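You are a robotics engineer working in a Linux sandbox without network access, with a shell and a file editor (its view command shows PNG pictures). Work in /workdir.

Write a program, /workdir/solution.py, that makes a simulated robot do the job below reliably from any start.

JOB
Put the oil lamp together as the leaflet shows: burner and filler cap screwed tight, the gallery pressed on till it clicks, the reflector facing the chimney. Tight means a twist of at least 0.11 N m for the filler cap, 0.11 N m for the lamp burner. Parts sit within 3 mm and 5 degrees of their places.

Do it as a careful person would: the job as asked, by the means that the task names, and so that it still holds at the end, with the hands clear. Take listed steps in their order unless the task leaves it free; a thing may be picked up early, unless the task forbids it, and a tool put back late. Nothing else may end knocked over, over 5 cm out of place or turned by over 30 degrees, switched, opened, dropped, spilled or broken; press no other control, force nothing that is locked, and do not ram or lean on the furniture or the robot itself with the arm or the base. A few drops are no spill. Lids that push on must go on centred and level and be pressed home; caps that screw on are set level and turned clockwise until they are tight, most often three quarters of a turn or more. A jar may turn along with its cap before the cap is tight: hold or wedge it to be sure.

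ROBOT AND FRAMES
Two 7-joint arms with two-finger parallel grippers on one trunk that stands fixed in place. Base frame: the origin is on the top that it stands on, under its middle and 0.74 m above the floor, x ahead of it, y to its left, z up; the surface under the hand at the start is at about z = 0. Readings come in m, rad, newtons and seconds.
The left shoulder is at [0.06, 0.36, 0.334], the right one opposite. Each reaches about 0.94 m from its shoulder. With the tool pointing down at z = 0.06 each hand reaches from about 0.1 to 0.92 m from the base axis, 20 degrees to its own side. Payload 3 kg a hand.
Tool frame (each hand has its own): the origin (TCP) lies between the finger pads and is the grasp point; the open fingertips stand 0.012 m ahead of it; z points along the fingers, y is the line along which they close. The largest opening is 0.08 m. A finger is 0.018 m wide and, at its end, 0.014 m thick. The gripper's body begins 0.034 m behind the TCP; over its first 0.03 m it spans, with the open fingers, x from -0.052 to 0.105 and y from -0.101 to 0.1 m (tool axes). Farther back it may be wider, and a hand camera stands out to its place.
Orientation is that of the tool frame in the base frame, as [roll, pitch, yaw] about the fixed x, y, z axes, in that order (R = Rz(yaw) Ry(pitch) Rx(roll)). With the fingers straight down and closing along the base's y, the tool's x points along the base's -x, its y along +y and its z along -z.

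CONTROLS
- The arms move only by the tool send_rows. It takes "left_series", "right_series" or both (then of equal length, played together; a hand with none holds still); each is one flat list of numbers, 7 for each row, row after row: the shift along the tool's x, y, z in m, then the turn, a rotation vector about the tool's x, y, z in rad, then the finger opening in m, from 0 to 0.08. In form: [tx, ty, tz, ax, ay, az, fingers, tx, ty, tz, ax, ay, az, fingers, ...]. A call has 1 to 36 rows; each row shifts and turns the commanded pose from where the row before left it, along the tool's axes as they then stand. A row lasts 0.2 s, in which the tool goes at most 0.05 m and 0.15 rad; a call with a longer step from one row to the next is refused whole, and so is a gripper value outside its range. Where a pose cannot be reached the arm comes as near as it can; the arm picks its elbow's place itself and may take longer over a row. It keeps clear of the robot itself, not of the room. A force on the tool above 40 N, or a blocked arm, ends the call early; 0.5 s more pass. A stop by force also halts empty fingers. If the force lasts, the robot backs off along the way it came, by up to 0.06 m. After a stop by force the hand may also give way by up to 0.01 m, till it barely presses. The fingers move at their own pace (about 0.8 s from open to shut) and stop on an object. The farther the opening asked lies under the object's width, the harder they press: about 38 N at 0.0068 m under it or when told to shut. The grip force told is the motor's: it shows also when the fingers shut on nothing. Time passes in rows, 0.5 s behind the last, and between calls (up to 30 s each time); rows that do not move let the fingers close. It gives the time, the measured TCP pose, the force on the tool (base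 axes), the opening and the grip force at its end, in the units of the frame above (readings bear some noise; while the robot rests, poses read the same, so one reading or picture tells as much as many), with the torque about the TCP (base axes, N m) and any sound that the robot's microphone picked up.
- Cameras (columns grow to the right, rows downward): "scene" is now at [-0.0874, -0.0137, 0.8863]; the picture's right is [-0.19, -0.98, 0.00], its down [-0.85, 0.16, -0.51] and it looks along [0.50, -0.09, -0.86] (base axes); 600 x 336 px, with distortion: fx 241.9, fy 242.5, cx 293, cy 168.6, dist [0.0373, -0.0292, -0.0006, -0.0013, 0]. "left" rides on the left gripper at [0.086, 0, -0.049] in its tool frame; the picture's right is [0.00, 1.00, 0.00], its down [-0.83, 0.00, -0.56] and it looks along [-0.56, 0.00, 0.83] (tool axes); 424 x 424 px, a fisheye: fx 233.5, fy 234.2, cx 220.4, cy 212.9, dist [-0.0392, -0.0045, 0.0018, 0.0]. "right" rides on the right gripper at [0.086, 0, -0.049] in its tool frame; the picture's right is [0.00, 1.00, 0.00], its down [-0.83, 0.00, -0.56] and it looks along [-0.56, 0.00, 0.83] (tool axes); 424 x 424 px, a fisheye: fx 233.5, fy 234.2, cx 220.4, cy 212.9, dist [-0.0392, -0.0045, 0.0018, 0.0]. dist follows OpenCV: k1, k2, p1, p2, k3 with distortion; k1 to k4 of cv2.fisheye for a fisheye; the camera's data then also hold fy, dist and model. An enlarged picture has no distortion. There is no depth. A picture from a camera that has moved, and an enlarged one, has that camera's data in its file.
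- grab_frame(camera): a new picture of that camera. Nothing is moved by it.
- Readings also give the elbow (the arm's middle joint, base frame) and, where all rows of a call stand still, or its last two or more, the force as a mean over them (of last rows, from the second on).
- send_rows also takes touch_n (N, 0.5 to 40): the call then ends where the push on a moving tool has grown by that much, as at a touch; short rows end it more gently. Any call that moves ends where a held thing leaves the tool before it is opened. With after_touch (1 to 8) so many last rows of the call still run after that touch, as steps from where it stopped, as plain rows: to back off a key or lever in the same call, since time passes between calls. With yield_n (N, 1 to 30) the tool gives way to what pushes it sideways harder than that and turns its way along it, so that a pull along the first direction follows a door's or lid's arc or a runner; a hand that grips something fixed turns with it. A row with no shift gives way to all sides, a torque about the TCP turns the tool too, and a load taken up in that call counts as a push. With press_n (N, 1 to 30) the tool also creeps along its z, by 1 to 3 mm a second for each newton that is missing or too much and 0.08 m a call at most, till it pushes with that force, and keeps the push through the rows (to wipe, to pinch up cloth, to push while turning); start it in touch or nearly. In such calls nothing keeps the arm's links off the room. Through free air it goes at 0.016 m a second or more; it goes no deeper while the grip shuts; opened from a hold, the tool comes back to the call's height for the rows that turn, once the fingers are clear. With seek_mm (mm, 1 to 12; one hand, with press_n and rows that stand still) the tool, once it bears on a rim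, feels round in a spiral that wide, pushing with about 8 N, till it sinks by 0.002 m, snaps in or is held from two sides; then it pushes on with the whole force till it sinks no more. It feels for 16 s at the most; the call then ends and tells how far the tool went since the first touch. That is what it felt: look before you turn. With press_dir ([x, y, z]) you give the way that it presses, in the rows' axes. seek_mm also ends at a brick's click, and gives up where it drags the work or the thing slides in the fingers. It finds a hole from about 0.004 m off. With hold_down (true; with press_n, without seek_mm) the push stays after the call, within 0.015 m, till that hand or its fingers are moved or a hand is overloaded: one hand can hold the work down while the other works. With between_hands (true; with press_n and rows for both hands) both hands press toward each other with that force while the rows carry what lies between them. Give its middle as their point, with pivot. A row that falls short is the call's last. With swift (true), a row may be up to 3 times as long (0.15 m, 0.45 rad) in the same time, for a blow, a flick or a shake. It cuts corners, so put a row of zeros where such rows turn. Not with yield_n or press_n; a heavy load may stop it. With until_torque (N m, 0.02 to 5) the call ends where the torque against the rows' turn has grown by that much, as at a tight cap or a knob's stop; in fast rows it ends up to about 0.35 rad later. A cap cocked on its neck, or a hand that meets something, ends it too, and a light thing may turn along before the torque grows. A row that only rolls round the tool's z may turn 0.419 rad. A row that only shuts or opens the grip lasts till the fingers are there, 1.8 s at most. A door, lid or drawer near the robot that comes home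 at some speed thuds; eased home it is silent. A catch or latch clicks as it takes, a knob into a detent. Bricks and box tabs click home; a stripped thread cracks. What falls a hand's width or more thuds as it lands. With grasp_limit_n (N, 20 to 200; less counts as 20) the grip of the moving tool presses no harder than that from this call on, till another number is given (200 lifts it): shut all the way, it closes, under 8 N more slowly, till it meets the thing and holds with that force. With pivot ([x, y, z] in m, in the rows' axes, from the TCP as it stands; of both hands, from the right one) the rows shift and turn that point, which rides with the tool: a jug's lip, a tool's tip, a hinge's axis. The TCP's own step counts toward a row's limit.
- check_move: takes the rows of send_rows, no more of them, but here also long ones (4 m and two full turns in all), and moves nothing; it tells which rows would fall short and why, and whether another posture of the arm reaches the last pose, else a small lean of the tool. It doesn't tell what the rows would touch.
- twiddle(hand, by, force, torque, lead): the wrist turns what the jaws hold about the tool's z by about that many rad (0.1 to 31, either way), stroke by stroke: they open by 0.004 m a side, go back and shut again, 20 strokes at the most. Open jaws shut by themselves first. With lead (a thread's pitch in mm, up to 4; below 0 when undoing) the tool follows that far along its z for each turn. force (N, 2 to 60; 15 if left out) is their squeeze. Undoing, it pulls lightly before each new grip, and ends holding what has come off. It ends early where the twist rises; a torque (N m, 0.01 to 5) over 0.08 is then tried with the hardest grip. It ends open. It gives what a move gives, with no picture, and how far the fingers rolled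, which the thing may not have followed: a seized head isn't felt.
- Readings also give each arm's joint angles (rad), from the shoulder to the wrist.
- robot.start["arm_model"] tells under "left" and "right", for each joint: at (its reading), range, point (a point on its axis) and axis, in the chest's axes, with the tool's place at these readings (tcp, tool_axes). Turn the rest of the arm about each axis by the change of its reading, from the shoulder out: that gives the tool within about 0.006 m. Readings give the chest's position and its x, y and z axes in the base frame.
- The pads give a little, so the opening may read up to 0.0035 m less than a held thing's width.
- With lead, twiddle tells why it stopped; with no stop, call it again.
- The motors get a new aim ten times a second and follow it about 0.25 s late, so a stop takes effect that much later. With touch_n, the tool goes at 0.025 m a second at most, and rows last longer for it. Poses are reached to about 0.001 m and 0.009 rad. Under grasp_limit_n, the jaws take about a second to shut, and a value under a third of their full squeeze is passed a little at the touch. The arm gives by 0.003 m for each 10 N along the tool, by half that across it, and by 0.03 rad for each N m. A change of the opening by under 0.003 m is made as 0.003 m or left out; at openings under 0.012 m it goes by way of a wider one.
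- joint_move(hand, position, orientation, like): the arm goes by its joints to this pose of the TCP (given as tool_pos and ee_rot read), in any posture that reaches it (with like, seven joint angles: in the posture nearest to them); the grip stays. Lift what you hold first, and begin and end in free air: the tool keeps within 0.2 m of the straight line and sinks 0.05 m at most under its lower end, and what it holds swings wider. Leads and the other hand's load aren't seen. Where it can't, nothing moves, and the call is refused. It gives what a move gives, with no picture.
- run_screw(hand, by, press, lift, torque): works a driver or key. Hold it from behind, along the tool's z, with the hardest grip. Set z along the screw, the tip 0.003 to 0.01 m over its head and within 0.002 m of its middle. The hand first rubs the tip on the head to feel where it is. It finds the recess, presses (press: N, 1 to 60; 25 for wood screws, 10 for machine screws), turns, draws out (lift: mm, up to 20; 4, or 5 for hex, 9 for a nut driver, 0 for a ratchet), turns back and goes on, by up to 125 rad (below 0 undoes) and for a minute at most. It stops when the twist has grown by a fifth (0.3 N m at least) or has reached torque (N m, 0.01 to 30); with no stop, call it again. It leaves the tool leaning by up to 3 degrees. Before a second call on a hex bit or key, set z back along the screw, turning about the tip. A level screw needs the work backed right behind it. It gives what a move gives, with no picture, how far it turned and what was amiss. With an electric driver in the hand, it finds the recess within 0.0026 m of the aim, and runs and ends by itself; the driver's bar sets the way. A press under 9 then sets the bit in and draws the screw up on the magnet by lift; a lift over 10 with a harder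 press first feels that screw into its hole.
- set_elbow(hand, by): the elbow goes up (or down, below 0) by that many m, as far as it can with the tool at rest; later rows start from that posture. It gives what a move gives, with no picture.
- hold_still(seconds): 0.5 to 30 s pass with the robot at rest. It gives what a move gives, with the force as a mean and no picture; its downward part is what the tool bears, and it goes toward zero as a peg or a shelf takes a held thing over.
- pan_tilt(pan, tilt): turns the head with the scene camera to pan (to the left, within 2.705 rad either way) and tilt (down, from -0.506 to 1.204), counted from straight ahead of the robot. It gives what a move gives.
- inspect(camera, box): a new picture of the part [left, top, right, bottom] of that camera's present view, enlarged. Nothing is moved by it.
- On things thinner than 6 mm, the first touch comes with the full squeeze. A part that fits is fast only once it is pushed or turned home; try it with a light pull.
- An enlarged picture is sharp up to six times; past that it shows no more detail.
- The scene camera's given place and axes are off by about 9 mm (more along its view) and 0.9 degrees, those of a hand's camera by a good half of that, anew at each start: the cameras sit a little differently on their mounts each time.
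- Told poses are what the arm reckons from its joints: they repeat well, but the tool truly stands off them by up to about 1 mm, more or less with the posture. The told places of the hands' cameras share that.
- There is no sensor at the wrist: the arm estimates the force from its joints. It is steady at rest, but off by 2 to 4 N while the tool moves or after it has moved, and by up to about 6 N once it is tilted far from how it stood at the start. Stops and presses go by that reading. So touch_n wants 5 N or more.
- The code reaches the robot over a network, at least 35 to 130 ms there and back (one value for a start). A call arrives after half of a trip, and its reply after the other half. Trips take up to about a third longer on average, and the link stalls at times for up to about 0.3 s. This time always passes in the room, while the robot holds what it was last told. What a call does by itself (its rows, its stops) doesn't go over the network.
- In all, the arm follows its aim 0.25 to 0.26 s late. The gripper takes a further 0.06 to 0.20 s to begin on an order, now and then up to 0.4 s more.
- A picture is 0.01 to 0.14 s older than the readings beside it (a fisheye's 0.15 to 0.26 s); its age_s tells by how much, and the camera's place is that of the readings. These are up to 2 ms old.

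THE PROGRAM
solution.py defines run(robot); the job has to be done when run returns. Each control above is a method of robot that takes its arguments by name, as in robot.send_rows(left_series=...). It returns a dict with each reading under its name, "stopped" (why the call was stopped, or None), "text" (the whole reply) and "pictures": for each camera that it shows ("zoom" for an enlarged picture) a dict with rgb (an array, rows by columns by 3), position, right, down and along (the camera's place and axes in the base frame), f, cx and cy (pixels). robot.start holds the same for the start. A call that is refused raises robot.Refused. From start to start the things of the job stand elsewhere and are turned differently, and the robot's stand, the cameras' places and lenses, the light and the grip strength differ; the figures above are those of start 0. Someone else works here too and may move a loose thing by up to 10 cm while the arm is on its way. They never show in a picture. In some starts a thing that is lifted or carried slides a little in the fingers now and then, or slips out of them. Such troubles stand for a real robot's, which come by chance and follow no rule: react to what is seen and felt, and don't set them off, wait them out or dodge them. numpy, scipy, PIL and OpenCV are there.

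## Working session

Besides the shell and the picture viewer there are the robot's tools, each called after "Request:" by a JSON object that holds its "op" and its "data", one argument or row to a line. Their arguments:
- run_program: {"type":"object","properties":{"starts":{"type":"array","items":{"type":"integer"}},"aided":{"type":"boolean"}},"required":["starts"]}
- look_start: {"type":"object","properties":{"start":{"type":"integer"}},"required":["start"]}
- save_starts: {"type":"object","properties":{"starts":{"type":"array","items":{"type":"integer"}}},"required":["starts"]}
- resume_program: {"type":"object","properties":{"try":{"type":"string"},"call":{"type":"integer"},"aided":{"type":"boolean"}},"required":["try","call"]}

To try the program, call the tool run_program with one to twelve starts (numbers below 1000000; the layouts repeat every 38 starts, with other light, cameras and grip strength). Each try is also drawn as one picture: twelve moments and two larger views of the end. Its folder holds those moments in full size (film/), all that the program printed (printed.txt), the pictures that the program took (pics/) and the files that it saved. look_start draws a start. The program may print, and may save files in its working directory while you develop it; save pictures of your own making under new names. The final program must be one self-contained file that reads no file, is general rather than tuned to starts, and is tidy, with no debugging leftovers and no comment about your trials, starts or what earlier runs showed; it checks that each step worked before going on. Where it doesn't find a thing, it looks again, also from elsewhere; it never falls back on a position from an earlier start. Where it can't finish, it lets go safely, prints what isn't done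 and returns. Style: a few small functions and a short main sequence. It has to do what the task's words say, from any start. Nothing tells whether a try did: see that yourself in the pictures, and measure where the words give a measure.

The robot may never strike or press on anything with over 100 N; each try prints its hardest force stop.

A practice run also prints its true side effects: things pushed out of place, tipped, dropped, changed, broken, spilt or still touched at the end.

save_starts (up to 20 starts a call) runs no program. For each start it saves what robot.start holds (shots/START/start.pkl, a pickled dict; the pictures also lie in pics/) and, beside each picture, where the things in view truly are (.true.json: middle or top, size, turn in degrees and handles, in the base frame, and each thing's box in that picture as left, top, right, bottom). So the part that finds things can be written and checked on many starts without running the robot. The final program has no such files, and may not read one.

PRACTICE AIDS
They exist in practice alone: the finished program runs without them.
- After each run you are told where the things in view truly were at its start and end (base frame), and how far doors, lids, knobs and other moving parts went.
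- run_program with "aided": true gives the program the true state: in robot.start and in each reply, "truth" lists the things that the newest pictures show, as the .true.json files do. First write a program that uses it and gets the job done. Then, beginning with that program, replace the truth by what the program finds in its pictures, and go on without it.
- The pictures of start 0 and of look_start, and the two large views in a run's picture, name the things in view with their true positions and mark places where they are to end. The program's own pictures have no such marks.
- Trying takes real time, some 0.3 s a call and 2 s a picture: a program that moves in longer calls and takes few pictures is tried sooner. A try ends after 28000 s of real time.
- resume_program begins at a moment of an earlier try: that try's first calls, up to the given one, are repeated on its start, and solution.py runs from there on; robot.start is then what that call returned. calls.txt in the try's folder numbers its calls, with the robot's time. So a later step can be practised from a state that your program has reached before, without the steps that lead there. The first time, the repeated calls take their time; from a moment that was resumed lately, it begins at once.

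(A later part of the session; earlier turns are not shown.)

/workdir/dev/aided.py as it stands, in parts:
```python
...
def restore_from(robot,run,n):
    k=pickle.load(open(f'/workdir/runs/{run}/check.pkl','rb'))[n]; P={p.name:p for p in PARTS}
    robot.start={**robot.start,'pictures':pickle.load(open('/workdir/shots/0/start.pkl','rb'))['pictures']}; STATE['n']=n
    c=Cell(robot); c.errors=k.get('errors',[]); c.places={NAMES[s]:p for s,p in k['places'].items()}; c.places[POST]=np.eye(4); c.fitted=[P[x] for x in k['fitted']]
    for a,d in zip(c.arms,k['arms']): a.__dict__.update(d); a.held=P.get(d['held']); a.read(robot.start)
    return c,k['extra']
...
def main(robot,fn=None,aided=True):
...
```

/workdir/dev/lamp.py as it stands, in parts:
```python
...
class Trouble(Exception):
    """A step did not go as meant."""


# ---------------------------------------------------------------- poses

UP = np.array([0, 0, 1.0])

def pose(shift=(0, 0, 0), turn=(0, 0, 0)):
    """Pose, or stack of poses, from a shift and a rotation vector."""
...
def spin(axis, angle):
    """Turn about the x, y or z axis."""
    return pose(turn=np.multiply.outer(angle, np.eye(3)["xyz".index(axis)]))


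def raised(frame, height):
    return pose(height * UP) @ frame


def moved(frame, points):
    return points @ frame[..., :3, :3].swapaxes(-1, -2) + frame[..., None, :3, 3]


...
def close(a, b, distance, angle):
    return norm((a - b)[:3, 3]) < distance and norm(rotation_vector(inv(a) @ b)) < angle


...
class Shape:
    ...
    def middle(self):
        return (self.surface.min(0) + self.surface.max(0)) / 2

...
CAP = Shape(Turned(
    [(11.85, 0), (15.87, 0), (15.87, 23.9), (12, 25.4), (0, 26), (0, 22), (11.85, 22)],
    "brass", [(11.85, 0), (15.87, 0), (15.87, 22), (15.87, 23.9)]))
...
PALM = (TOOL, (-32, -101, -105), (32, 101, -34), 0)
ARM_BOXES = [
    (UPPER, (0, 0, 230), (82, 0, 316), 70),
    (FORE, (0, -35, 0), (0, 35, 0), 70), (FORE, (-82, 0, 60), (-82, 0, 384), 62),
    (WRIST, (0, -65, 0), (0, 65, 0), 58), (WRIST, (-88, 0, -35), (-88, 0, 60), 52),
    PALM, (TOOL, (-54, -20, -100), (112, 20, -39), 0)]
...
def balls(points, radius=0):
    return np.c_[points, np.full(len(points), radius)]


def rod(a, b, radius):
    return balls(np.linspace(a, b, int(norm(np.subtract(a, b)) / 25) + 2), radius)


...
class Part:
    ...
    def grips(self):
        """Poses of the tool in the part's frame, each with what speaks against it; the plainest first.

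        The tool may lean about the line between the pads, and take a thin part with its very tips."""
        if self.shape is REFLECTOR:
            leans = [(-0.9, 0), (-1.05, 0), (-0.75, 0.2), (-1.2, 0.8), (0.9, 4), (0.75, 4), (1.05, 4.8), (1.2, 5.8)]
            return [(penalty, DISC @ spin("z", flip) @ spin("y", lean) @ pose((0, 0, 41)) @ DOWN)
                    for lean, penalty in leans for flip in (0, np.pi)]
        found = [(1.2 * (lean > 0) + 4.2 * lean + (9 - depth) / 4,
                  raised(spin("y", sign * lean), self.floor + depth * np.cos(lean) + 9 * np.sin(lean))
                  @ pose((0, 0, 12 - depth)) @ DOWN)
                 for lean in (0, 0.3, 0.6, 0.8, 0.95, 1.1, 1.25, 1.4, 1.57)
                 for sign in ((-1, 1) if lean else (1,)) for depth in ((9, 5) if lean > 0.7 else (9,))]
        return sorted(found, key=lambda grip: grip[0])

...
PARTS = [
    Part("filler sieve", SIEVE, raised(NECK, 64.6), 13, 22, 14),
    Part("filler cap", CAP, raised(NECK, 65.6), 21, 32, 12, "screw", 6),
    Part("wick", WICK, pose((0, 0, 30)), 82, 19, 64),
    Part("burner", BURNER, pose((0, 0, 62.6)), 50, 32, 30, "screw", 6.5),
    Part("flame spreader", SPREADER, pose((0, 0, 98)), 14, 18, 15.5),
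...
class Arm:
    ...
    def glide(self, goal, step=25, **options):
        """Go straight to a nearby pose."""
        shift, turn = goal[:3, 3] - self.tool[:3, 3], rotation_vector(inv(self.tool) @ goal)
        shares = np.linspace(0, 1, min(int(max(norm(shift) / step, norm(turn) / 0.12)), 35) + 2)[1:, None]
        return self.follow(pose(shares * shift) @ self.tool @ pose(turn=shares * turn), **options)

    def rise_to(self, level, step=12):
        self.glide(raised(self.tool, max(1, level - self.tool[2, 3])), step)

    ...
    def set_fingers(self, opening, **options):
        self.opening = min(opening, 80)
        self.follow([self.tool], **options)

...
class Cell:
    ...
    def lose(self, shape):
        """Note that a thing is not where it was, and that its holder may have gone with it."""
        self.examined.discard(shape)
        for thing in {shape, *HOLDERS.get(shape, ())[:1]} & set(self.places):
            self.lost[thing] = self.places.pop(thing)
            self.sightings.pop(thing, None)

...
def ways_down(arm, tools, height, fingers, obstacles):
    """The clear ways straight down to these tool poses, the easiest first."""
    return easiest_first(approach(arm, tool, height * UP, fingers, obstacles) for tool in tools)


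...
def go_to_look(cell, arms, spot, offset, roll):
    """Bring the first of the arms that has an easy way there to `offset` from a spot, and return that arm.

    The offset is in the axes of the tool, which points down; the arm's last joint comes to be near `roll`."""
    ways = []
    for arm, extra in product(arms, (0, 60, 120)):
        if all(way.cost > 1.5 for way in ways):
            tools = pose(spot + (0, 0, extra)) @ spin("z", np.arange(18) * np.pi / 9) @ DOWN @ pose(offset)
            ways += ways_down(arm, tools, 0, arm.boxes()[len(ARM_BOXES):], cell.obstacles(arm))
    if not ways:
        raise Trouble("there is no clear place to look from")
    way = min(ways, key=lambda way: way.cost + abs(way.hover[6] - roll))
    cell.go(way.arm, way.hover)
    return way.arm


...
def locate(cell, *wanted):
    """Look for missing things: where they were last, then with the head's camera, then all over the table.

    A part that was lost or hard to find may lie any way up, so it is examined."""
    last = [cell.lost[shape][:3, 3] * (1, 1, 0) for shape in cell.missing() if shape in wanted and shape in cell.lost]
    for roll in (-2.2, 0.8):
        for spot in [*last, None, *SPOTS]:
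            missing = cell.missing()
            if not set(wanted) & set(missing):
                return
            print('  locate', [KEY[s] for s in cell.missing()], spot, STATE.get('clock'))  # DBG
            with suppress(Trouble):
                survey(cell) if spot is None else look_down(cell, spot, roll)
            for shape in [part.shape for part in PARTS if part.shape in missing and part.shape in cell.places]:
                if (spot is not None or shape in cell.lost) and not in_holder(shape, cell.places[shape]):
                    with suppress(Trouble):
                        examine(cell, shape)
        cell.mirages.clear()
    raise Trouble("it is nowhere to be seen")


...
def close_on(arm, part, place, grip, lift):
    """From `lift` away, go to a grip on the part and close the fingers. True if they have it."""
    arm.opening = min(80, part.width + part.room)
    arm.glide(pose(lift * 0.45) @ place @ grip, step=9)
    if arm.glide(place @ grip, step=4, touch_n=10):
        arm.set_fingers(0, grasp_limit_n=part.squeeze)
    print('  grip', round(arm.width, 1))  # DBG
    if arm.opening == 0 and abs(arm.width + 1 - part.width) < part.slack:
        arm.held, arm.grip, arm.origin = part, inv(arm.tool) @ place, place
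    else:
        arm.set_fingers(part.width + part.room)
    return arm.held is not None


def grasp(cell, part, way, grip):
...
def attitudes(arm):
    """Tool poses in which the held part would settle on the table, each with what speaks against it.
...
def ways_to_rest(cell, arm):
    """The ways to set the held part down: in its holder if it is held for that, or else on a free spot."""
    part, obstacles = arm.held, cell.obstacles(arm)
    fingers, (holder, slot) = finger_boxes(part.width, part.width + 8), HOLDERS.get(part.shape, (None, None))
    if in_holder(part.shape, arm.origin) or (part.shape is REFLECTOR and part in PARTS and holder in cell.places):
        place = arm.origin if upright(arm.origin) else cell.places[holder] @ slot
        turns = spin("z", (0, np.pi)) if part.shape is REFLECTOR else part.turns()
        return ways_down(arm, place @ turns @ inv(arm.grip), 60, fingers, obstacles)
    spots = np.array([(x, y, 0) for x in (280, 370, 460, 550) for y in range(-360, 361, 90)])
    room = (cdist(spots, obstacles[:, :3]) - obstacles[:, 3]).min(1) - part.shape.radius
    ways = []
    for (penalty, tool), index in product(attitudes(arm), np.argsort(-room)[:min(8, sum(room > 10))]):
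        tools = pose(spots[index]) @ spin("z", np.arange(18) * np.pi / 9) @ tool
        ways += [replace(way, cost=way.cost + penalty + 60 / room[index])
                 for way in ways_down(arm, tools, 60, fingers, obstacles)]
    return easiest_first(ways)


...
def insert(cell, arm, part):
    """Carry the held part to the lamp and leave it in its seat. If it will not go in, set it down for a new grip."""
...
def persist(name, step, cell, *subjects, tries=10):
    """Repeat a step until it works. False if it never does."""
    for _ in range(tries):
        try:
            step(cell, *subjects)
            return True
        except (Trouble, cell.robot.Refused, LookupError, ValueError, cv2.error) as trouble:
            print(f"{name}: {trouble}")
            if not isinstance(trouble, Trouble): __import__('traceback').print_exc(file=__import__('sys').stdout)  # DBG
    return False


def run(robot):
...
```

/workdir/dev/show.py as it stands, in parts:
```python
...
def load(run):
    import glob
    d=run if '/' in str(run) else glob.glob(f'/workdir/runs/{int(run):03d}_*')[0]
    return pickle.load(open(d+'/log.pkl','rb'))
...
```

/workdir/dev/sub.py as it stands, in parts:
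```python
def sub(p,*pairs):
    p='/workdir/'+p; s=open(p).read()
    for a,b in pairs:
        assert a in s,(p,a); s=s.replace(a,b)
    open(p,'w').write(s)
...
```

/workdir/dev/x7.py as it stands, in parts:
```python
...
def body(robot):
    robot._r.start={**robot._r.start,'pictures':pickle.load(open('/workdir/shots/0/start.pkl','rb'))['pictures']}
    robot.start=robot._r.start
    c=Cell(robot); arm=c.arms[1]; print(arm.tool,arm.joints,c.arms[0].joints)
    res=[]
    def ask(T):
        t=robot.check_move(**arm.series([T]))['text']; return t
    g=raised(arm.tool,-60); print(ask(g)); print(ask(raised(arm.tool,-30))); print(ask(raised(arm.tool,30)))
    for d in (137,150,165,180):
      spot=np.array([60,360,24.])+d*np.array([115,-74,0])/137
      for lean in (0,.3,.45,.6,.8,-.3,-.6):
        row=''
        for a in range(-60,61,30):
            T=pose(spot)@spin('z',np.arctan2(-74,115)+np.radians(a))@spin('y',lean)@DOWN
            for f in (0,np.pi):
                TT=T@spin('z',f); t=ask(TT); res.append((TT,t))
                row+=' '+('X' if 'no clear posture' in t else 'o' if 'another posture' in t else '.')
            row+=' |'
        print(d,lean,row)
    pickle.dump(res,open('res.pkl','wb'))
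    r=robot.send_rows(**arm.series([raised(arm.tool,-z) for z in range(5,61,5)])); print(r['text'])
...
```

```bash
cd /workdir/dev; cat > /tmp/k.py <<'EOF'
import aided,pickle
from aided import *
res=pickle.load(open('/workdir/runs/041_start260/res.pkl','rb'))
T=np.array([r[0] for r in res]); ok=np.array(['no clear posture' not in r[1] for r in res])
print(set(r[1][:200] for r in res[:40]))
fr=np.tile(raised(T,200),(4,1,1,1))
col=rod((60,360,200),(60,360,534),0)
def g(boxes,col):
    out=[]
    for link,lo,hi,r in boxes:
        loc=moved(inv(fr[3]),col[:,:3]); mid=np.add(lo,hi)/2; half=np.subtract(hi,lo)/2
        out.append(norm(np.maximum(abs(loc-mid)-half,0),axis=2).min(1))
    return np.min(out,0)
col=balls(np.linspace((60,360,200),(60,360,534),100))
for name,b in (('palm',[PALM]),('hand',ARM_BOXES[-2:]),):
    d=g(b,col); o=np.argsort(d)
    print(name,''.join('.' if k else 'X' for k in ok[o])); print(np.sort(d[ok])[:12].round(), np.sort(d[~ok])[-25:].round())
d=g(ARM_BOXES[-2:],col)
for i in np.argsort(d):
    if 85<d[i]<125: print(round(d[i]),ok[i],round(norm(T[i,:2,3]-(60,360))),T[i,:3,0],T[i,2,2].round(2))
EOF
PYTHONPATH=.:$PYTHONPATH python3 /tmp/k.py | cut -c1-900 | head -120
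```

```text
{"right hand would fall short: row 1 (row 1: the arm would meet the robot's body; short by 0.063 m and 2.985 rad; no clear posture reaches the last pose from here)", "right hand would fall short: row 1 (row 1: the arm would meet the robot's body; short by 0.063 m and 2.007 rad; no clear posture reaches the last pose from here; it does with the tool turned by [0.14,", "right hand would fall short: row 1 (row 1: the arm would meet the robot's body; short by 0.063 m and 2.985 rad; no clear posture reaches the last pose from here; it does with the tool turned by [0.14,", "right hand would fall short: row 1 (row 1: the arm would meet the robot's body; short by 0.06 m and 2.653 rad; no clear posture reaches the last pose from here; it does with the tool turned by [0.087,", "right hand would fall short: row 1 (row 1: the arm would meet the robot's body; short by 0.046 m and 0.855 rad; no clear 
palm XXXXXXXXXXXXXXXXXXXXXXXXXXXXXXXXXXXXXXXXXXXXXXXXXXXXXXXXXXXXXXXXXXXXXXXXXXXXXXXXXXXXXXXXXXXXXXXXXXXXXXXXXXXXXXXXXXXXXXXXXXXXX...XXXXXX...X....XXXXXX....XXXXXXXX....XX..XXXX.....XX.X..XX.X..XX.XXXXXXX.X...XXXX..X.X.X..X.X.X.X.....X........X........XX......X....X.........X.........
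[86. 86. 86. 88. 88. 88. 93. 93. 93. 93. 94. 94.] [116. 118. 118. 118. 118. 121. 121. 122. 122. 122. 122. 123. 124. 124. 129. 129. 129. 130. 133. 136. 143. 144. 148. 151. 159.]
hand XXXXXXXXXXXXXXXXXXXXXXXXXXXXXXXXXXXXXXXXXXXXXXXXXXXXXXXXXXXXXXXXXXXXXXXXXXXXXXXXXXXXXXXXXXXXXXXXXXXXXXXXXXXXXXXXXXXXXXXXXXXXXXXXXXXXXXXXXXXXXXXXXXXXXXXXXXXXXXXXXXXXXXXXXXXXXXXX.......XXX......XXXX.......X...XX.......................................................................
[86. 86. 86. 87. 88. 88. 88. 92. 92. 93. 93. 93.] [81. 82. 82. 82. 82. 82. 82. 83. 84. 84. 84. 84. 86. 86. 86. 88. 92. 92. 93. 93. 94. 94. 96. 97. 99.]
86 False 165 [-0.9   0.04  0.43] -0.9
86 False 165 [-0.41  0.8   0.43] -0.9
86 False 165 [0.04 0.82 0.56] -0.83
86 True 165 [-0.04 -0.82 -0.56] -0.83
86 True 165 [ 0.73  0.38 -0.56] -0.83
86 True 165 [-0.73 -0.38  0.56] -0.83
87 True 137 [-0.59  0.38  0.72] -0.7
88 True 180 [ 0.85  0.44 -0.3 ] -0.96
88 True 180 [-0.85 -0.44  0.3 ] -0.96
88 True 180 [-0.05 -0.95 -0.3 ] -0.96
88 False 180 [0.05 0.95 0.3 ] -0.96
92 False 137 [ 0.95 -0.05 -0.3 ] -0.96
92 False 137 [ 0.44 -0.85 -0.3 ] -0.96
92 True 180 [-0.95  0.05  0.3 ] -0.96
92 True 180 [-0.44  0.85  0.3 ] -0.96
93 True 180 [-0.04 -0.9  -0.43] -0.9
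93 True 180 [-0.8  -0.41  0.43] -0.9
93 True 180 [0.04 0.9  0.43] -0.9
93 True 180 [ 0.8   0.41 -0.43] -0.9
93 False 150 [ 0.46 -0.89  0.  ] -1.0
93 False 150 [ 1.   -0.05  0.  ] -1.0
94 False 180 [ 0.95 -0.05  0.3 ] -0.96
94 False 180 [ 0.44 -0.85  0.3 ] -0.96
94 True 165 [ 0.62  0.32 -0.72] -0.7
94 True 165 [0.03 0.7  0.72] -0.7
94 True 165 [-0.62 -0.32  0.72] -0.7
94 True 165 [-0.03 -0.7  -0.72] -0.7
94 True 165 [-0.69  0.45  0.56] -0.83
95 True 165 [-0.82  0.04  0.56] -0.83
95 True 165 [-0.38  0.73  0.56] -0.83
96 False 150 [ 0.84 -0.54  0.  ] -1.0
96 True 180 [-0.76  0.49  0.43] -0.9
97 True 150 [-0.32  0.62  0.72] -0.7
97 True 150 [-0.7   0.03  0.72] -0.7
97 False 137 [ 0.8  -0.52 -0.3 ] -0.96
99 False 180 [ 0.8  -0.52  0.3 ] -0.96
99 True 180 [-0.04 -0.82 -0.56] -0.83
99 True 180 [0.04 0.82 0.56] -0.83
99 True 180 [-0.73 -0.38  0.56] -0.83
99 True 180 [ 0.73  0.38 -0.56] -0.83
99 True 137 [ 0.41 -0.8  -0.43] -0.9
99 True 137 [ 0.9  -0.04 -0.43] -0.9
100 True 150 [-0.59  0.38  0.72] -0.7
100 True 180 [-0.9   0.04  0.43] -0.9
100 True 180 [-0.41  0.8   0.43] -0.9
105 True 150 [ 0.95 -0.05 -0.3 ] -0.96
105 True 150 [ 0.44 -0.85 -0.3 ] -0.96
105 True 137 [ 0.76 -0.49 -0.43] -0.9
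107 True 180 [ 0.62  0.32 -0.72] -0.7
107 True 180 [-0.62 -0.32  0.72] -0.7
107 True 180 [-0.03 -0.7  -0.72] -0.7
107 True 180 [0.03 0.7  0.72] -0.7
107 True 137 [ 0.82 -0.04 -0.56] -0.83
107 True 137 [ 0.38 -0.73 -0.56] -0.83
108 True 165 [ 0.46 -0.89  0.  ] -1.0
108 True 165 [ 1.   -0.05  0.  ] -1.0
109 True 180 [-0.69  0.45  0.56] -0.83
110 True 150 [ 0.8  -0.52 -0.3 ] -0.96
110 True 180 [-0.82  0.04  0.56] -0.83
110 True 180 [-0.38  0.73  0.56] -0.83
111 True 165 [ 0.84 -0.54  0.  ] -1.0
112 True 165 [-0.32  0.62  0.72] -0.7
112 True 165 [-0.7   0.03  0.72] -0.7
112 True 150 [ 0.9  -0.04 -0.43] -0.9
112 True 150 [ 0.41 -0.8  -0.43] -0.9
114 True 137 [ 0.69 -0.45 -0.56] -0.83
115 True 165 [-0.59  0.38  0.72] -0.7
118 True 150 [ 0.76 -0.49 -0.43] -0.9
119 True 137 [ 0.7  -0.03 -0.72] -0.7
119 True 137 [ 0.32 -0.62 -0.72] -0.7
120 True 165 [ 0.44 -0.85 -0.3 ] -0.96
120 True 165 [ 0.95 -0.05 -0.3 ] -0.96
120 True 150 [ 0.82 -0.04 -0.56] -0.83
120 True 150 [ 0.38 -0.73 -0.56] -0.83
123 True 180 [ 0.46 -0.89  0.  ] -1.0
123 True 180 [ 1.   -0.05  0.  ] -1.0
125 True 165 [ 0.8  -0.52 -0.3 ] -0.96
```

```bash
cd /workdir; grep -n "flame spreader" runs/040_start256/out.txt | head -20 | cut -c1-200; awk '/^flame spreader (left|right)/{f=1} f{print; n++} n>40{exit}' runs/040_start256/out.txt | cut -c1-220; grep -h "LOST" runs/0[34]*/out.txt | cut -c1-120 | tail -50
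```

```text
1:  locate ['lamp leaflet', 'oil lamp font', 'slotted block', 'lamp reflector', 'lamp parts rack', 'round wick', 'glass chimney', 'lamp burner', 'chimney gallery', 'filler cap', 'filler sieve', 'flame
158:flame spreader left cost 0.09 tilt 0.0 0.0 22 18 [ 0.  0. 60.] [-0.01  0.27 -0.    2.47  0.    0.4  -1.45] 571.6
161:flame spreader: it is not as it was seen
162:  locate ['flame spreader'] [537.28 363.53  -0.  ] 578.2
163:  found flame spreader [511.22 313.01  -0.01] 1.0 1.26
167:flame spreader left cost 1.49 tilt 0.6 2.17 12 18 [ 0.  0. 60.] [-0.33  0.4   0.27  2.3   0.53  0.87  0.58] 599.3
174:flame spreader: it has slipped from the fingers
175:  locate ['flame spreader'] [ 538.42 -244.28    0.  ] 653.2
177:  locate ['flame spreader'] None 666.9
178:  found flame spreader [263.52 217.65   2.4 ] 0.41 1.0
179:  found flame spreader [419.1  243.74   2.4 ] 0.41 0.9
180:  locate ['flame spreader'] [130.   0.   0.] 676.6
181:  locate ['flame spreader'] [330.   0.   0.] 691.4
182:  locate ['flame spreader'] [530.   0.   0.] 695.0
183:  locate ['flame spreader'] [130. 240.   0.] 698.2
184:  locate ['flame spreader'] [330. 240.   0.] 704.0
185:  locate ['flame spreader'] [530. 240.   0.] 707.3
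186:  locate ['flame spreader'] [ 130. -240.    0.] 710.8
187:  locate ['flame spreader'] [ 330. -240.    0.] 722.0
188:  locate ['flame spreader'] [ 530. -240.    0.] 725.3
flame spreader left cost 0.09 tilt 0.0 0.0 22 18 [ 0.  0. 60.] [-0.01  0.27 -0.    2.47  0.    0.4  -1.45] 571.6
  ! 359 577.1 thud None [-0.02  0.27  0.01  2.47 -0.    0.4  -1.45] [537.  363.8  87.4] [-1.3  0.7 -0.8]
  loose [516.13 334.93  -0.02   0.     0.     0.  ] [-21.15 -28.6 ] 0.27 T[512.0, 312.0, 9.0, 0.0]
flame spreader: it is not as it was seen
  locate ['flame spreader'] [537.28 363.53  -0.  ] 578.2
  found flame spreader [511.22 313.01  -0.01] 1.0 1.26
    route 138 [0, np.int32(75), np.int32(1)] 4.3 [50. 11.]
    route 173 [0, np.int32(65), np.int32(37), np.int32(1)] 9.3 [12. 10.]
  examine [0.81, 0.81, 0.75] [-0.47 -0.88  0.  ] [512.46 313.85   8.78] T[512.0, 312.0, 9.0, 0.0]
flame spreader left cost 1.49 tilt 0.6 2.17 12 18 [ 0.  0. 60.] [-0.33  0.4   0.27  2.3   0.53  0.87  0.58] 599.3
    route 90 [0, np.int32(36), np.int32(1)] 10.5 [11. 12.]
  loose [  518.06   326.42     8.76  1559.95   936.43 -1559.95] [ 0.08 -0.99] 0.76 T[512.0, 312.0, 9.0, 0.0]
  grip 16.5
  put [ 453.44 -354.5     8.72] [ 0.77 -0.64  0.02] 2.49
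  ! 392 653.2 thud, thud stopped (left hand): the held thing left the tool; the commanded pose  [ 1.09  0.68 -0.18  1.02 -0.28  1.27 -1.97] [ 548.6 -244.   384. ] [-0.7  1.3  1. ]
  ! LOST 392 653.2 0.0 [ 548.23 -242.77  383.36]
flame spreader: it has slipped from the fingers
  locate ['flame spreader'] [ 538.42 -244.28    0.  ] 653.2
  ! 393 657.1 thud None [ 0.43 -0.07  0.06  1.59 -0.25  1.67 -0.52] [542.9 164.  549.7] [-0.2  0.8  0. ]
  locate ['flame spreader'] None 666.9
  found flame spreader [263.52 217.65   2.4 ] 0.41 1.0
  found flame spreader [419.1  243.74   2.4 ] 0.41 0.9
  locate ['flame spreader'] [130.   0.   0.] 676.6
  locate ['flame spreader'] [330.   0.   0.] 691.4
  locate ['flame spreader'] [530.   0.   0.] 695.0
  locate ['flame spreader'] [130. 240.   0.] 698.2
  locate ['flame spreader'] [330. 240.   0.] 704.0
  locate ['flame spreader'] [530. 240.   0.] 707.3
  locate ['flame spreader'] [ 130. -240.    0.] 710.8
  locate ['flame spreader'] [ 330. -240.    0.] 722.0
  locate ['flame spreader'] [ 530. -240.    0.] 725.3
  locate ['flame spreader'] [130. 480.   0.] 728.6
  locate ['flame spreader'] [330. 480.   0.] 740.1
  locate ['flame spreader'] [530. 480.   0.] 743.5
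  locate ['flame spreader'] [ 130. -480.    0.] 747.0
  locate ['flame spreader'] [ 330. -480.    0.] 759.7
  locate ['flame spreader'] [ 530. -480.    0.] 763.1
  locate ['flame spreader'] [ 538.42 -244.28    0.  ] 767.2
  locate ['flame spreader'] None 774.6
  found flame spreader [264.13 217.03   2.4 ] 0.41 0.96
  found flame spreader [419.08 243.7    2.4 ] 0.41 0.89
  ! LOST 135 271.0 6.8 [520.2  115.55 195.61]
  ! LOST 273 527.3 8.4 [461.65 195.83 162.1 ]
  ! LOST 297 444.7 17.6 [ 93.3  191.18  84.2 ]
  ! LOST 331 583.0 0.0 [195.04 192.97 208.42]
  ! LOST 294 447.2 0.0 [474.42 103.99 101.65]
  ! LOST 293 494.2 0.0 [388.99 410.42 164.39]
  ! LOST 392 653.2 0.0 [ 548.23 -242.77  383.36]
```

View /workdir/runs/040_start256/film.png

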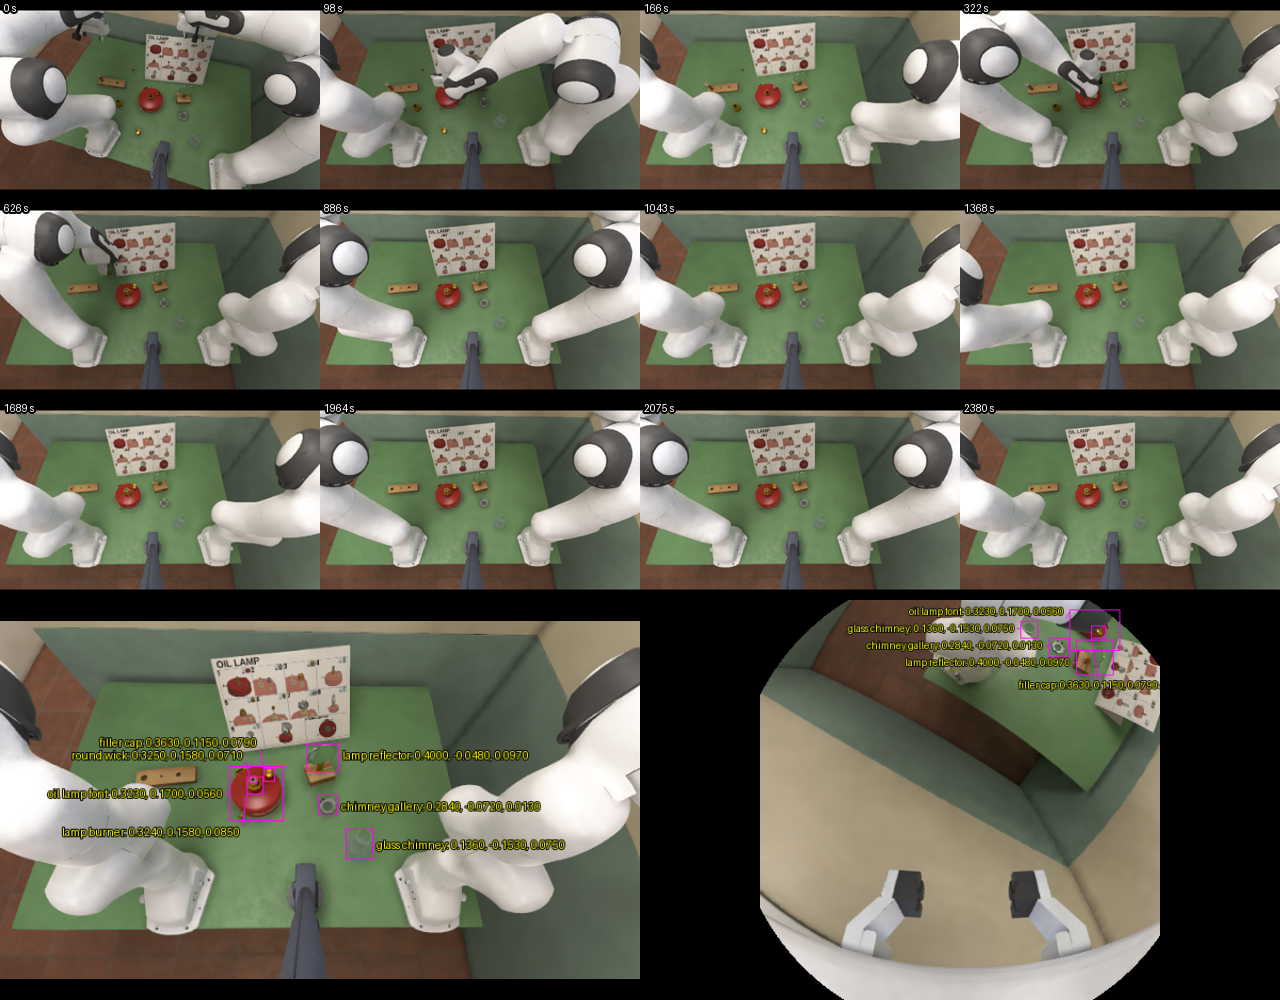

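```bash
cd /workdir; cp -r src src_v6; cd dev; cat sub.py; cat > /tmp/e.py <<'EOF'
from sub import *
sub('j_job','''    """From `lift` away, go to a grip on the part and close the fingers. True if they have it."""
    arm.opening = min(80, part.width + part.room)
    arm.glide(pose(lift * 0.45) @ place @ grip, step=9)
    if arm.glide(place @ grip, step=4, touch_n=10):
        arm.set_fingers(0, grasp_limit_n=part.squeeze)
    print('  grip', round(arm.width, 1))  # DBG
    if arm.opening == 0 and abs(arm.width + 1 - part.width) < part.slack:
        arm.held, arm.grip, arm.origin = part, inv(arm.tool) @ place, place
''','''    """From `lift` away, go to a grip on the part and close the fingers. True if they have it.

    Near the robot's body the arm may keep a little off; the fingers then draw the part to their middle."""
    arm.opening, goal = min(80, part.width + part.room), place @ grip
    arm.glide(pose(lift * 0.45) @ goal, step=9)
    arm.glide(goal, step=4, touch_n=10)
    if not arm.stopped and close(arm.tool, goal, 6.5, 0.06):
        arm.set_fingers(0, grasp_limit_n=part.squeeze)
    print('  grip', round(arm.width, 1), (inv(arm.tool) @ goal)[:3, 3])  # DBG
    if arm.opening == 0 and abs(arm.width + 1 - part.width) < part.slack:
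        arm.held, arm.origin = part, place
        arm.grip = pose((inv(arm.tool) @ goal)[:3, 3] * (1, 0, 1)) @ inv(grip)
''')
sub('e_parts','for lean in (0, 0.3, 0.6, 0.8,','for lean in (0, 0.3, 0.45, 0.6, 0.8,')
sub('j_job','''    ways = []
    for (penalty, tool), index in product(attitudes(arm), np.argsort(-room)[:min(8, sum(room > 10))]):
        tools = pose(spots[index]) @ spin("z", np.arange(18) * np.pi / 9) @ tool
        ways += [replace(way, cost=way.cost + penalty + 60 / room[index])
                 for way in ways_down(arm, tools, 60, fingers, obstacles)]
''','''    spots, ways = spots[room > 10], []
    drawbacks = 60 / room[room > 10] + norm((spots - arm.tool[:3, 3])[:, :2], axis=1) / 300
    for (penalty, tool), index in product(attitudes(arm), np.argsort(drawbacks)[:10]):
        tools = pose(spots[index]) @ spin("z", np.arange(18) * np.pi / 9) @ tool
        ways += [replace(way, cost=way.cost + penalty + drawbacks[index])
                 for way in ways_down(arm, tools, 60, fingers, obstacles)]
''')
sub('j_job','or else on a free spot."""','or else on a free spot nearby."""')
sub('a_head','''    """A step did not go as meant."""
''','''    """A step did not go as meant."""


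class Gone(Trouble):
    """A thorough search did not find a thing."""
''')
sub('i_find','for roll in (-2.2, 0.8):\n        for spot in [*last','for roll in (-2.2, 0.8, -0.7):\n        for spot in [*last')
sub('i_find','raise Trouble("it is nowhere to be seen")','raise Gone("it is nowhere to be seen")')
sub('j_job','''__import__('sys').stdout)  # DBG
''','''__import__('sys').stdout)  # DBG
            if isinstance(trouble, Gone):
                break
''')
EOF
PYTHONPATH=.:$PYTHONPATH python3 /tmp/e.py; python3 build.py; cat t7.py; cat stress.py
```

```text
def sub(p,*pairs):
    p='/workdir/'+p; s=open(p).read()
    for a,b in pairs:
        assert a in s,(p,a); s=s.replace(a,b)
    open(p,'w').write(s)
def between(p,a,b,new):
    p='/workdir/'+p; s=open(p).read(); i=s.index(a); j=s.index(b,i) if b else len(s); open(p,'w').write(s[:i]+new+s[j:])
unused [] undefined [] lines 1746 long []
"""offline planner check"""
import aided,truth,sys,time,pickle
from aided import *
class R:
    class Refused(Exception): pass
for s in eval(sys.argv[1]):
    r=R(); r.start=pickle.load(open(f'/workdir/shots/{s}/start.pkl','rb')); c=Cell(r); W=places(truth.truth(s)); t=time.time()
    for sh,p in W.items(): c.sighted(sh,p)
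    c.measured(FONT,W[FONT]); out=[]
    for p in PARTS:
        if p.shape in c.places:
            try:
                w,puts=next(grip_options(c,p)); a=w.arm; put=puts[0]; out.append(f"{a.name[0]}{np.arccos(min(1,-w.tool[2,2])):.1f}{'s'*int(w.lift[:2].any())}/{w.cost:.1f}/{put.cost:.1f}"); a.tool=put.tool
            except StopIteration: out.append('FAIL '+p.name)
        c.places.pop(p.shape,0); c.sightings.pop(p.shape,0); c.fitted.append(p)
        if p.fastening=='screw':
            try: w,arc=choose_arc(c,p); out.append(f"[{w.arm.name[0]}{arc:.1f}]")
            except Trouble: out.append('FAILARC')
    print(s,*out,round(time.time()-t),flush=True)
"""practice only: let parts fall after the lift, to exercise the recovery"""
import sys; sys.path.insert(0,'/workdir/dev')
import aided; from aided import *
def body(robot):
    rng=np.random.default_rng(int(abs(robot.start['left_tool_pos'][1])*1e6+abs(robot.start['right_tool_pos'][0])*1e5))
    drop={p.name for p in PARTS if rng.random()<(.75 if p.shape in (SIEVE,CAP,BURNER,SPREADER) else .5)}; real=L.grasp
    def grasp(cell,part,way,grip):
        real(cell,part,way,grip); a=way.arm
        if part.name in drop:
            drop.remove(part.name); small=part.shape in (SIEVE,CAP,BURNER,SPREADER)
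            a.glide(raised(a.tool,-15))
            if small:
                for _ in range(10):
                    g=a.tool@spin('y',rng.uniform(-.6,.6)); q=nearest_posture(g,a.side,a.joints)
                    if q is not None and abs(q-a.joints).max()<.9 and gap(link_frames(q[None],a.side),a.boxes(),cell.obstacles(a))[0]>4: a.glide(g); break
            T=a.tool@a.grip; a.lost[part.shape]=raised(T,-T[2,3]); a.let_go(); a.read(robot.hold_still(seconds=1.5)); raise Trouble('DROP')
    L.grasp=grasp; cell=Cell(robot); done=[]
    for a in cell.arms: a.rise_to(400,step=40)
    for a in cell.arms: persist('cam',calibrate_on_font,cell,a)
    with suppress(Trouble): locate(cell,*[p.shape for p in PARTS])
    checkpoint(cell)
    for p in PARTS:
        if p.shape in (GALLERY,CHIMNEY) and PARTS[3] not in cell.fitted or p.shape is CHIMNEY and PARTS[5] not in cell.fitted: continue
        for k in range(6):
            try: assemble(cell,p); break
            except (Trouble,robot.Refused) as t:
                print(f'{p.name}: {t}')
                if 'nowhere' in str(t): break
        if p not in cell.fitted:
            print('FAILED: '+p.name)
            for a in cell.arms:
                if a.held:
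                    with suppress(Trouble): put_back(cell,a)
                    a.held=None
    for a in cell.arms:
        with suppress(Trouble): cell.park(a)
def run(robot): aided.main(robot,body,aided=False)Traceback (most recent call last):
  File "/tmp/e.py", line 2, in <module>
    sub('j_job','''    """From `lift` away, go to a grip on the part and close the fingers. True if they have it."""
    ~~~^^^^^^^^^^^^^^^^^^^^^^^^^^^^^^^^^^^^^^^^^^^^^^^^^^^^^^^^^^^^^^^^^^^^^^^^^^^^^^^^^^^^^^^^^^^^^^^^^^^^^^^^^^^^^
        arm.opening = min(80, part.width + part.room)
        ^^^^^^^^^^^^^^^^^^^^^^^^^^^^^^^^^^^^^^^^^^^^^
    ...<17 lines>...
            arm.grip = pose((inv(arm.tool) @ goal)[:3, 3] * (1, 0, 1)) @ inv(grip)
            ^^^^^^^^^^^^^^^^^^^^^^^^^^^^^^^^^^^^^^^^^^^^^^^^^^^^^^^^^^^^^^^^^^^^^^
    ''')
    ^^^^
  File "/workdir/dev/sub.py", line 2, in sub
    p='/workdir/'+p; s=open(p).read()
                       ~~~~^^^
FileNotFoundError: [Errno 2] No such file or directory: '/workdir/j_job'
```

```bash
cd /workdir/dev; sed -i '1a _s=sub\ndef sub(p,a,b): _s("src/"+p+".py",(a,b))' /tmp/e.py; PYTHONPATH=.:$PYTHONPATH python3 /tmp/e.py; python3 build.py; (python3 t7.py "range(0,19)" > /tmp/t7a.txt &  python3 t7.py "range(19,38)" > /tmp/t7b.txt; wait); cat /tmp/t7a.txt /tmp/t7b.txt | cut -c1-200
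```

```text
unused [] undefined [] lines 1757 long []
0 r0.3/0.2/1.2 l0.0/0.1/0.6 [l2.1] l0.0/0.0/0.4 l0.0/0.1/0.3 [l3.8] l0.0/0.1/0.7 l0.0/0.5/0.9 r0.3/0.7/0.6 r1.1/1.1/0.4 14
1 r0.3/0.6/0.6 r0.0/0.2/0.6 [r4.2] r0.0/0.1/0.4 l0.3/0.9/0.3 [r4.2] r1.0/1.3/0.7 r0.0/0.8/0.9 l0.0/1.0/0.1 l1.1/2.7/0.4 24
2 r0.3/0.6/2.6 l0.3/1.4/0.5 [l4.2] r0.0/0.0/0.7 l0.0/0.0/0.3 [l4.2] r0.0/0.1/0.9 l0.0/0.7/0.9 l0.3/1.0/0.0 r0.9/2.4/0.5 21
3 r0.3/0.9/1.6 l0.0/0.2/0.6 [l4.2] r0.5/0.9/0.6 r0.3/0.5/0.4 [r4.2] r0.0/1.3/1.0 l0.4/0.9/0.2 r1.1/0.6/0.3 18
4 l0.0/1.7/1.0 l0.0/0.7/0.6 [l4.2] l0.0/0.2/0.4 r0.0/0.1/0.4 [l4.2] l0.0/0.2/0.6 l0.0/1.9/0.9 l0.3/0.3/0.1 r0.9/0.4/1.3 13
5 l0.0/0.1/1.0 r0.0/0.1/0.9 [l4.0] l0.0/0.4/0.5 r0.0/0.8/0.4 [l4.2] r0.3/0.4/0.7 l0.0/1.7/0.9 l0.0/0.3/0.1 r1.1/0.7/0.9 13
6 l0.0/0.1/1.0 l0.3/0.8/0.3 [l4.2] r0.0/1.2/0.6 r0.0/0.1/0.5 [l4.2] r0.3/0.1/0.7 l0.3/1.0/0.9 r0.3/1.6/0.0 r0.9/1.1/1.5 19
7 l0.0/0.5/1.0 l0.0/0.1/0.6 [l4.0] r0.0/0.0/0.7 r0.3/0.7/0.5 [l4.2] r0.0/0.6/0.9 l0.0/0.6/0.9 l0.6/1.7/0.1 r0.8/0.3/4.5 16
8 r0.0/0.2/1.0 l0.4/0.7/0.3 [r4.2] r0.3/0.1/0.5 r0.3/1.0/0.3 [r4.2] r0.0/1.1/0.6 l0.0/0.6/1.5 l0.3/0.4/0.2 r1.1/0.5/0.3 16
9 r0.0/0.2/1.7 l0.0/1.2/0.6 [l4.2] l0.0/0.1/0.4 r0.0/0.0/0.5 [l4.2] r0.0/1.4/0.9 l0.0/0.7/0.9 l0.6/0.3/0.2 r1.1/0.8/1.3 14
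10 r0.0/0.4/1.2 r0.5/1.3/0.7 [l1.6] r0.0/0.0/0.5 r0.0/0.1/0.3 [r4.2] r0.4/1.2/0.8 l0.0/2.1/0.9 l0.0/0.1/0.0 r0.8/0.9/1.5 24
11 r0.4/0.9/3.6 r0.6/0.4/1.8 [l4.0] l0.3/0.6/0.4 l0.0/0.1/0.3 [l4.2] l0.0/0.0/0.7 l0.0/0.5/0.9 l0.4/0.4/0.2 r1.1/1.2/0.9 36
12 r0.3/1.1/2.3 l0.0/0.1/0.6 [l4.2] r0.5/0.2/0.6 r0.0/0.9/0.4 [l4.2] r0.0/0.2/0.8 r0.0/1.4/1.1 r0.0/2.8/0.1 r1.1/0.8/4.1 22
13 r0.0/0.1/1.0 r0.0/0.3/0.6 [r4.0] r0.0/1.7/0.4 l0.5/1.3/0.3 [r4.2] l0.0/0.0/0.7 l0.0/1.3/1.0 l0.3/0.6/0.2 r0.9/1.0/0.6 13
14 l0.0/0.0/1.0 l0.0/2.6/0.6 [l2.1] r0.0/0.8/0.9 r0.0/0.0/0.7 [l4.2] l0.0/0.5/0.6 l0.0/1.7/0.9 l0.3/1.1/0.1 r0.9/0.4/1.3 12
15 r0.0/0.1/1.1 r0.0/0.1/0.7 [r4.0] l0.0/0.3/1.9 r0.5/0.8/0.4 [r4.2] r0.9/1.4/0.7 r0.0/1.3/0.9 l0.0/0.1/0.8 l0.9/0.3/0.5 28
16 l0.0/0.1/2.7 r0.3/1.5/0.3 [r4.0] l0.3/0.8/0.5 r0.0/0.1/0.3 [r4.2] l0.0/0.9/1.4 r0.0/0.9/0.9 l0.0/0.3/0.4 l0.9/1.9/1.3 16
17 l0.4/1.0/1.1 r0.0/0.1/1.7 [r4.2] r0.4/0.3/0.6 l0.0/0.3/2.8 [r4.2] l0.0/0.0/3.3 r0.0/2.2/0.9 l0.0/1.0/1.6 r1.1/0.5/0.3 16
18 r0.6/0.7/0.8 l0.0/0.1/0.6 [r4.0] l0.0/0.8/0.4 r0.0/0.1/0.3 [r4.2] r0.0/0.4/0.6 l0.0/1.6/0.9 l0.3/0.8/0.1 r1.1/0.4/0.6 18
19 l0.3/0.5/0.3 [l4.2] l0.6/0.7/0.4 r0.3/0.7/0.4 [r4.2] l0.0/1.0/1.6 l0.0/0.8/1.8 l0.0/0.1/0.5 r1.1/0.4/0.6 14
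20 l0.0/0.2/1.1 l0.0/0.6/0.7 [l4.2] l0.0/0.1/0.5 l0.0/0.2/0.4 [l4.2] l0.0/0.1/0.7 l0.0/0.8/0.9 l0.0/0.4/0.1 r0.9/0.3/0.6 12
21 l0.0/0.2/2.0 l0.0/0.1/1.7 [l4.2] l0.0/2.5/0.4 l0.0/3.4/0.3 [l4.2] l0.0/1.0/0.7 l0.0/0.6/0.9 l0.0/0.0/0.1 l0.9/0.5/0.7 13
22 r0.0/0.9/1.0 r0.8/1.7/0.3 [r4.2] r0.0/0.1/0.4 r0.0/0.2/0.3 [l4.0] l0.3/0.5/0.5 l0.0/1.3/0.9 l0.4/0.8/0.1 r1.1/3.2/0.6 17
23 l0.4/1.1/1.8 l0.0/0.1/0.6 [l1.6] r0.0/0.0/0.6 l0.0/0.0/0.2 [l4.2] l0.0/0.8/0.9 l0.3/0.6/0.0 r1.1/0.4/0.8 17
24 r0.4/0.8/0.6 [r4.0] r0.0/0.8/0.4 r0.3/0.6/0.4 [r4.2] r0.0/0.1/0.7 l0.3/1.4/0.8 l0.3/0.6/0.1 r0.9/1.8/1.4 18
25 l0.0/0.6/1.0 r0.3/0.2/1.2 [l4.0] l0.0/0.1/0.5 r0.0/0.0/0.9 [l4.2] l0.0/0.1/0.7 l0.3/1.3/0.8 l0.0/0.0/0.1 r0.9/0.8/1.4 19
26 r0.8/1.8/2.9 r0.0/0.2/1.0 [r1.5] r0.3/0.1/0.5 l0.6/0.9/0.6 [r4.2] r0.3/0.5/0.7 r0.0/1.3/0.9 l0.3/0.1/1.3 l0.9/1.6/0.5 39
27 l0.3/2.8/0.7 l0.3/1.4/0.4 [l4.2] r0.0/0.1/2.4 l0.0/0.1/0.3 [l4.2] l0.0/0.2/0.7 l0.3/1.3/0.9 r0.8/1.3/0.1 r0.9/3.4/0.7 32
28 l0.8/1.0/0.9 r0.0/0.8/0.6 [l4.2] l0.0/0.5/1.6 r0.6/0.4/0.3 [r4.2] l0.0/0.1/1.9 r0.0/1.0/0.9 l0.0/0.1/0.7 l1.1/0.5/0.5 23
29 l0.4/0.8/0.9 l0.0/0.5/0.6 [l4.0] l0.0/0.0/0.4 l0.0/0.1/0.3 [l4.2] l0.0/0.6/0.7 l0.0/0.5/0.9 r0.6/1.6/0.1 l0.9/0.2/0.6 22
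30 r0.3/0.8/1.1 r0.0/0.3/0.7 [r4.2] r0.0/0.0/0.4 r0.0/0.6/0.3 [r4.2] l0.4/0.4/0.7 l0.0/0.5/2.1 r0.0/0.3/0.1 r1.1/0.8/2.0 18
31 l0.0/1.3/1.0 l0.0/0.7/0.6 [l4.0] l0.0/0.5/0.4 l0.0/0.0/0.3 [l4.2] r0.0/0.1/1.8 l0.0/0.9/0.9 l0.0/1.7/0.0 r1.1/0.4/0.9 12
32 r0.0/0.1/1.0 r0.3/0.7/0.4 [r4.0] r0.0/0.7/0.5 r0.0/0.4/0.3 [r4.2] r0.3/0.2/0.7 r0.0/0.8/0.9 l0.0/0.2/0.0 r1.1/0.5/0.3 12
33 l0.0/0.2/1.0 l0.0/0.8/0.6 [l1.9] r0.0/0.1/1.8 r0.3/0.1/0.6 [l4.0] l0.0/0.1/0.6 l0.0/1.5/0.9 r0.5/1.0/0.1 r1.1/1.8/3.3 13
34 r0.0/0.4/1.2 l0.0/0.2/0.6 [l4.2] r0.0/0.4/0.4 r0.3/0.2/0.4 [l4.2] r0.0/0.1/0.7 l0.3/0.7/0.9 l0.6/0.9/0.2 r1.1/0.7/0.5 15
35 r0.0/0.1/1.0 r0.3/0.3/0.6 [r4.2] l0.0/2.4/0.4 r0.0/0.1/0.3 [r4.2] r0.0/0.1/0.6 l0.3/0.8/0.8 l0.0/0.2/0.0 r1.1/0.6/1.1 16
36 r0.3/0.2/0.9 r0.3/0.9/0.6 [r4.2] r0.0/0.1/0.4 l1.0/1.5/0.3 [r4.2] r0.4/1.3/0.7 r0.0/2.5/0.9 l0.6/0.5/0.3 l0.8/0.6/1.9 32
37 l0.3/5.4/0.9 r0.0/0.2/0.6 [r4.2] r0.0/2.3/0.4 r0.0/0.9/0.3 [r4.2] r0.0/0.1/0.7 l0.0/0.5/1.1 l0.0/3.0/0.2 r1.1/0.6/0.5 24
```

```bash
cd /workdir; cat > dev/x8.py <<'EOF'
"""practice only: the cap near the base"""
import sys; sys.path.insert(0,'/workdir/dev')
import aided; from aided import *
def body(robot):
    cell,_=restore_from(robot._r,'040_start260',86); cell.robot=robot
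    for a in cell.arms: a.robot=robot
    cell.lose(CAP); cell.arms[1].rise_to(200)
    print(persist('cap',assemble,cell,PARTS[1]))
def run(robot): aided.main(robot,body,aided=False)
EOF
cp dev/x8.py solution.py
```

```text
(no output)
```

Request:
{"op": "resume_program", "data": {
  "try": "040_start260",
  "call": 127,
  "aided": true
}}

```text
start 260: the program ran to its end; ended at 416 s after 136 calls; force stops 0; side effects: none; picture: runs/042_start260/film.png
truly, at the start (base frame, m): oil lamp font middle [0.352, -0.063, 0.056], turned 51.0 degrees; filler sieve middle [0.465, 0.195, 0.011], turned 51.0 degrees; round wick middle [0.325, 0.304, 0.045], turned -77.0 degrees; flame spreader middle [0.214, 0.283, 0.014], turned -22.0 degrees; glass chimney middle [0.298, -0.256, 0.075], turned -37.0 degrees; lamp reflector middle [0.42, -0.326, 0.097], turned -90.0 degrees; filler cap middle [0.126, 0.237, 0.013], turned 99.0 degrees; lamp burner middle [0.156, 0.101, 0.022], turned 23.0 degrees; chimney gallery middle [0.178, 0.013, 0.013], turned 94.0 degrees; lamp leaflet middle [0.674, -0.098, 0.133], turned -94.0 degrees; slotted block middle [0.424, -0.326, 0.018], turned -90.0 degrees; lamp parts rack middle [0.341, 0.236, 0.008], turned -77.0 degrees
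truly, at the end (base frame, m): oil lamp font middle [0.353, -0.063, 0.056], turned 50.0 degrees; filler sieve middle [0.402, -0.016, 0.076], turned 33.0 degrees; round wick middle [0.325, 0.304, 0.045], turned -77.0 degrees; flame spreader middle [0.214, 0.283, 0.014], turned -22.0 degrees; glass chimney middle [0.298, -0.256, 0.075], turned -37.0 degrees; lamp reflector middle [0.42, -0.326, 0.097], turned -90.0 degrees; filler cap middle [0.402, -0.015, 0.079], turned 146.0 degrees; lamp burner middle [0.156, 0.101, 0.022], turned 23.0 degrees; chimney gallery middle [0.178, 0.013, 0.013], turned 94.0 degrees; lamp leaflet middle [0.674, -0.098, 0.133], turned -94.0 degrees; lamp parts rack middle [0.341, 0.236, 0.008], turned -77.0 degrees; slotted block middle [0.424, -0.326, 0.018], turned -90.0 degrees
real 681 cpu 35 calls 222
```

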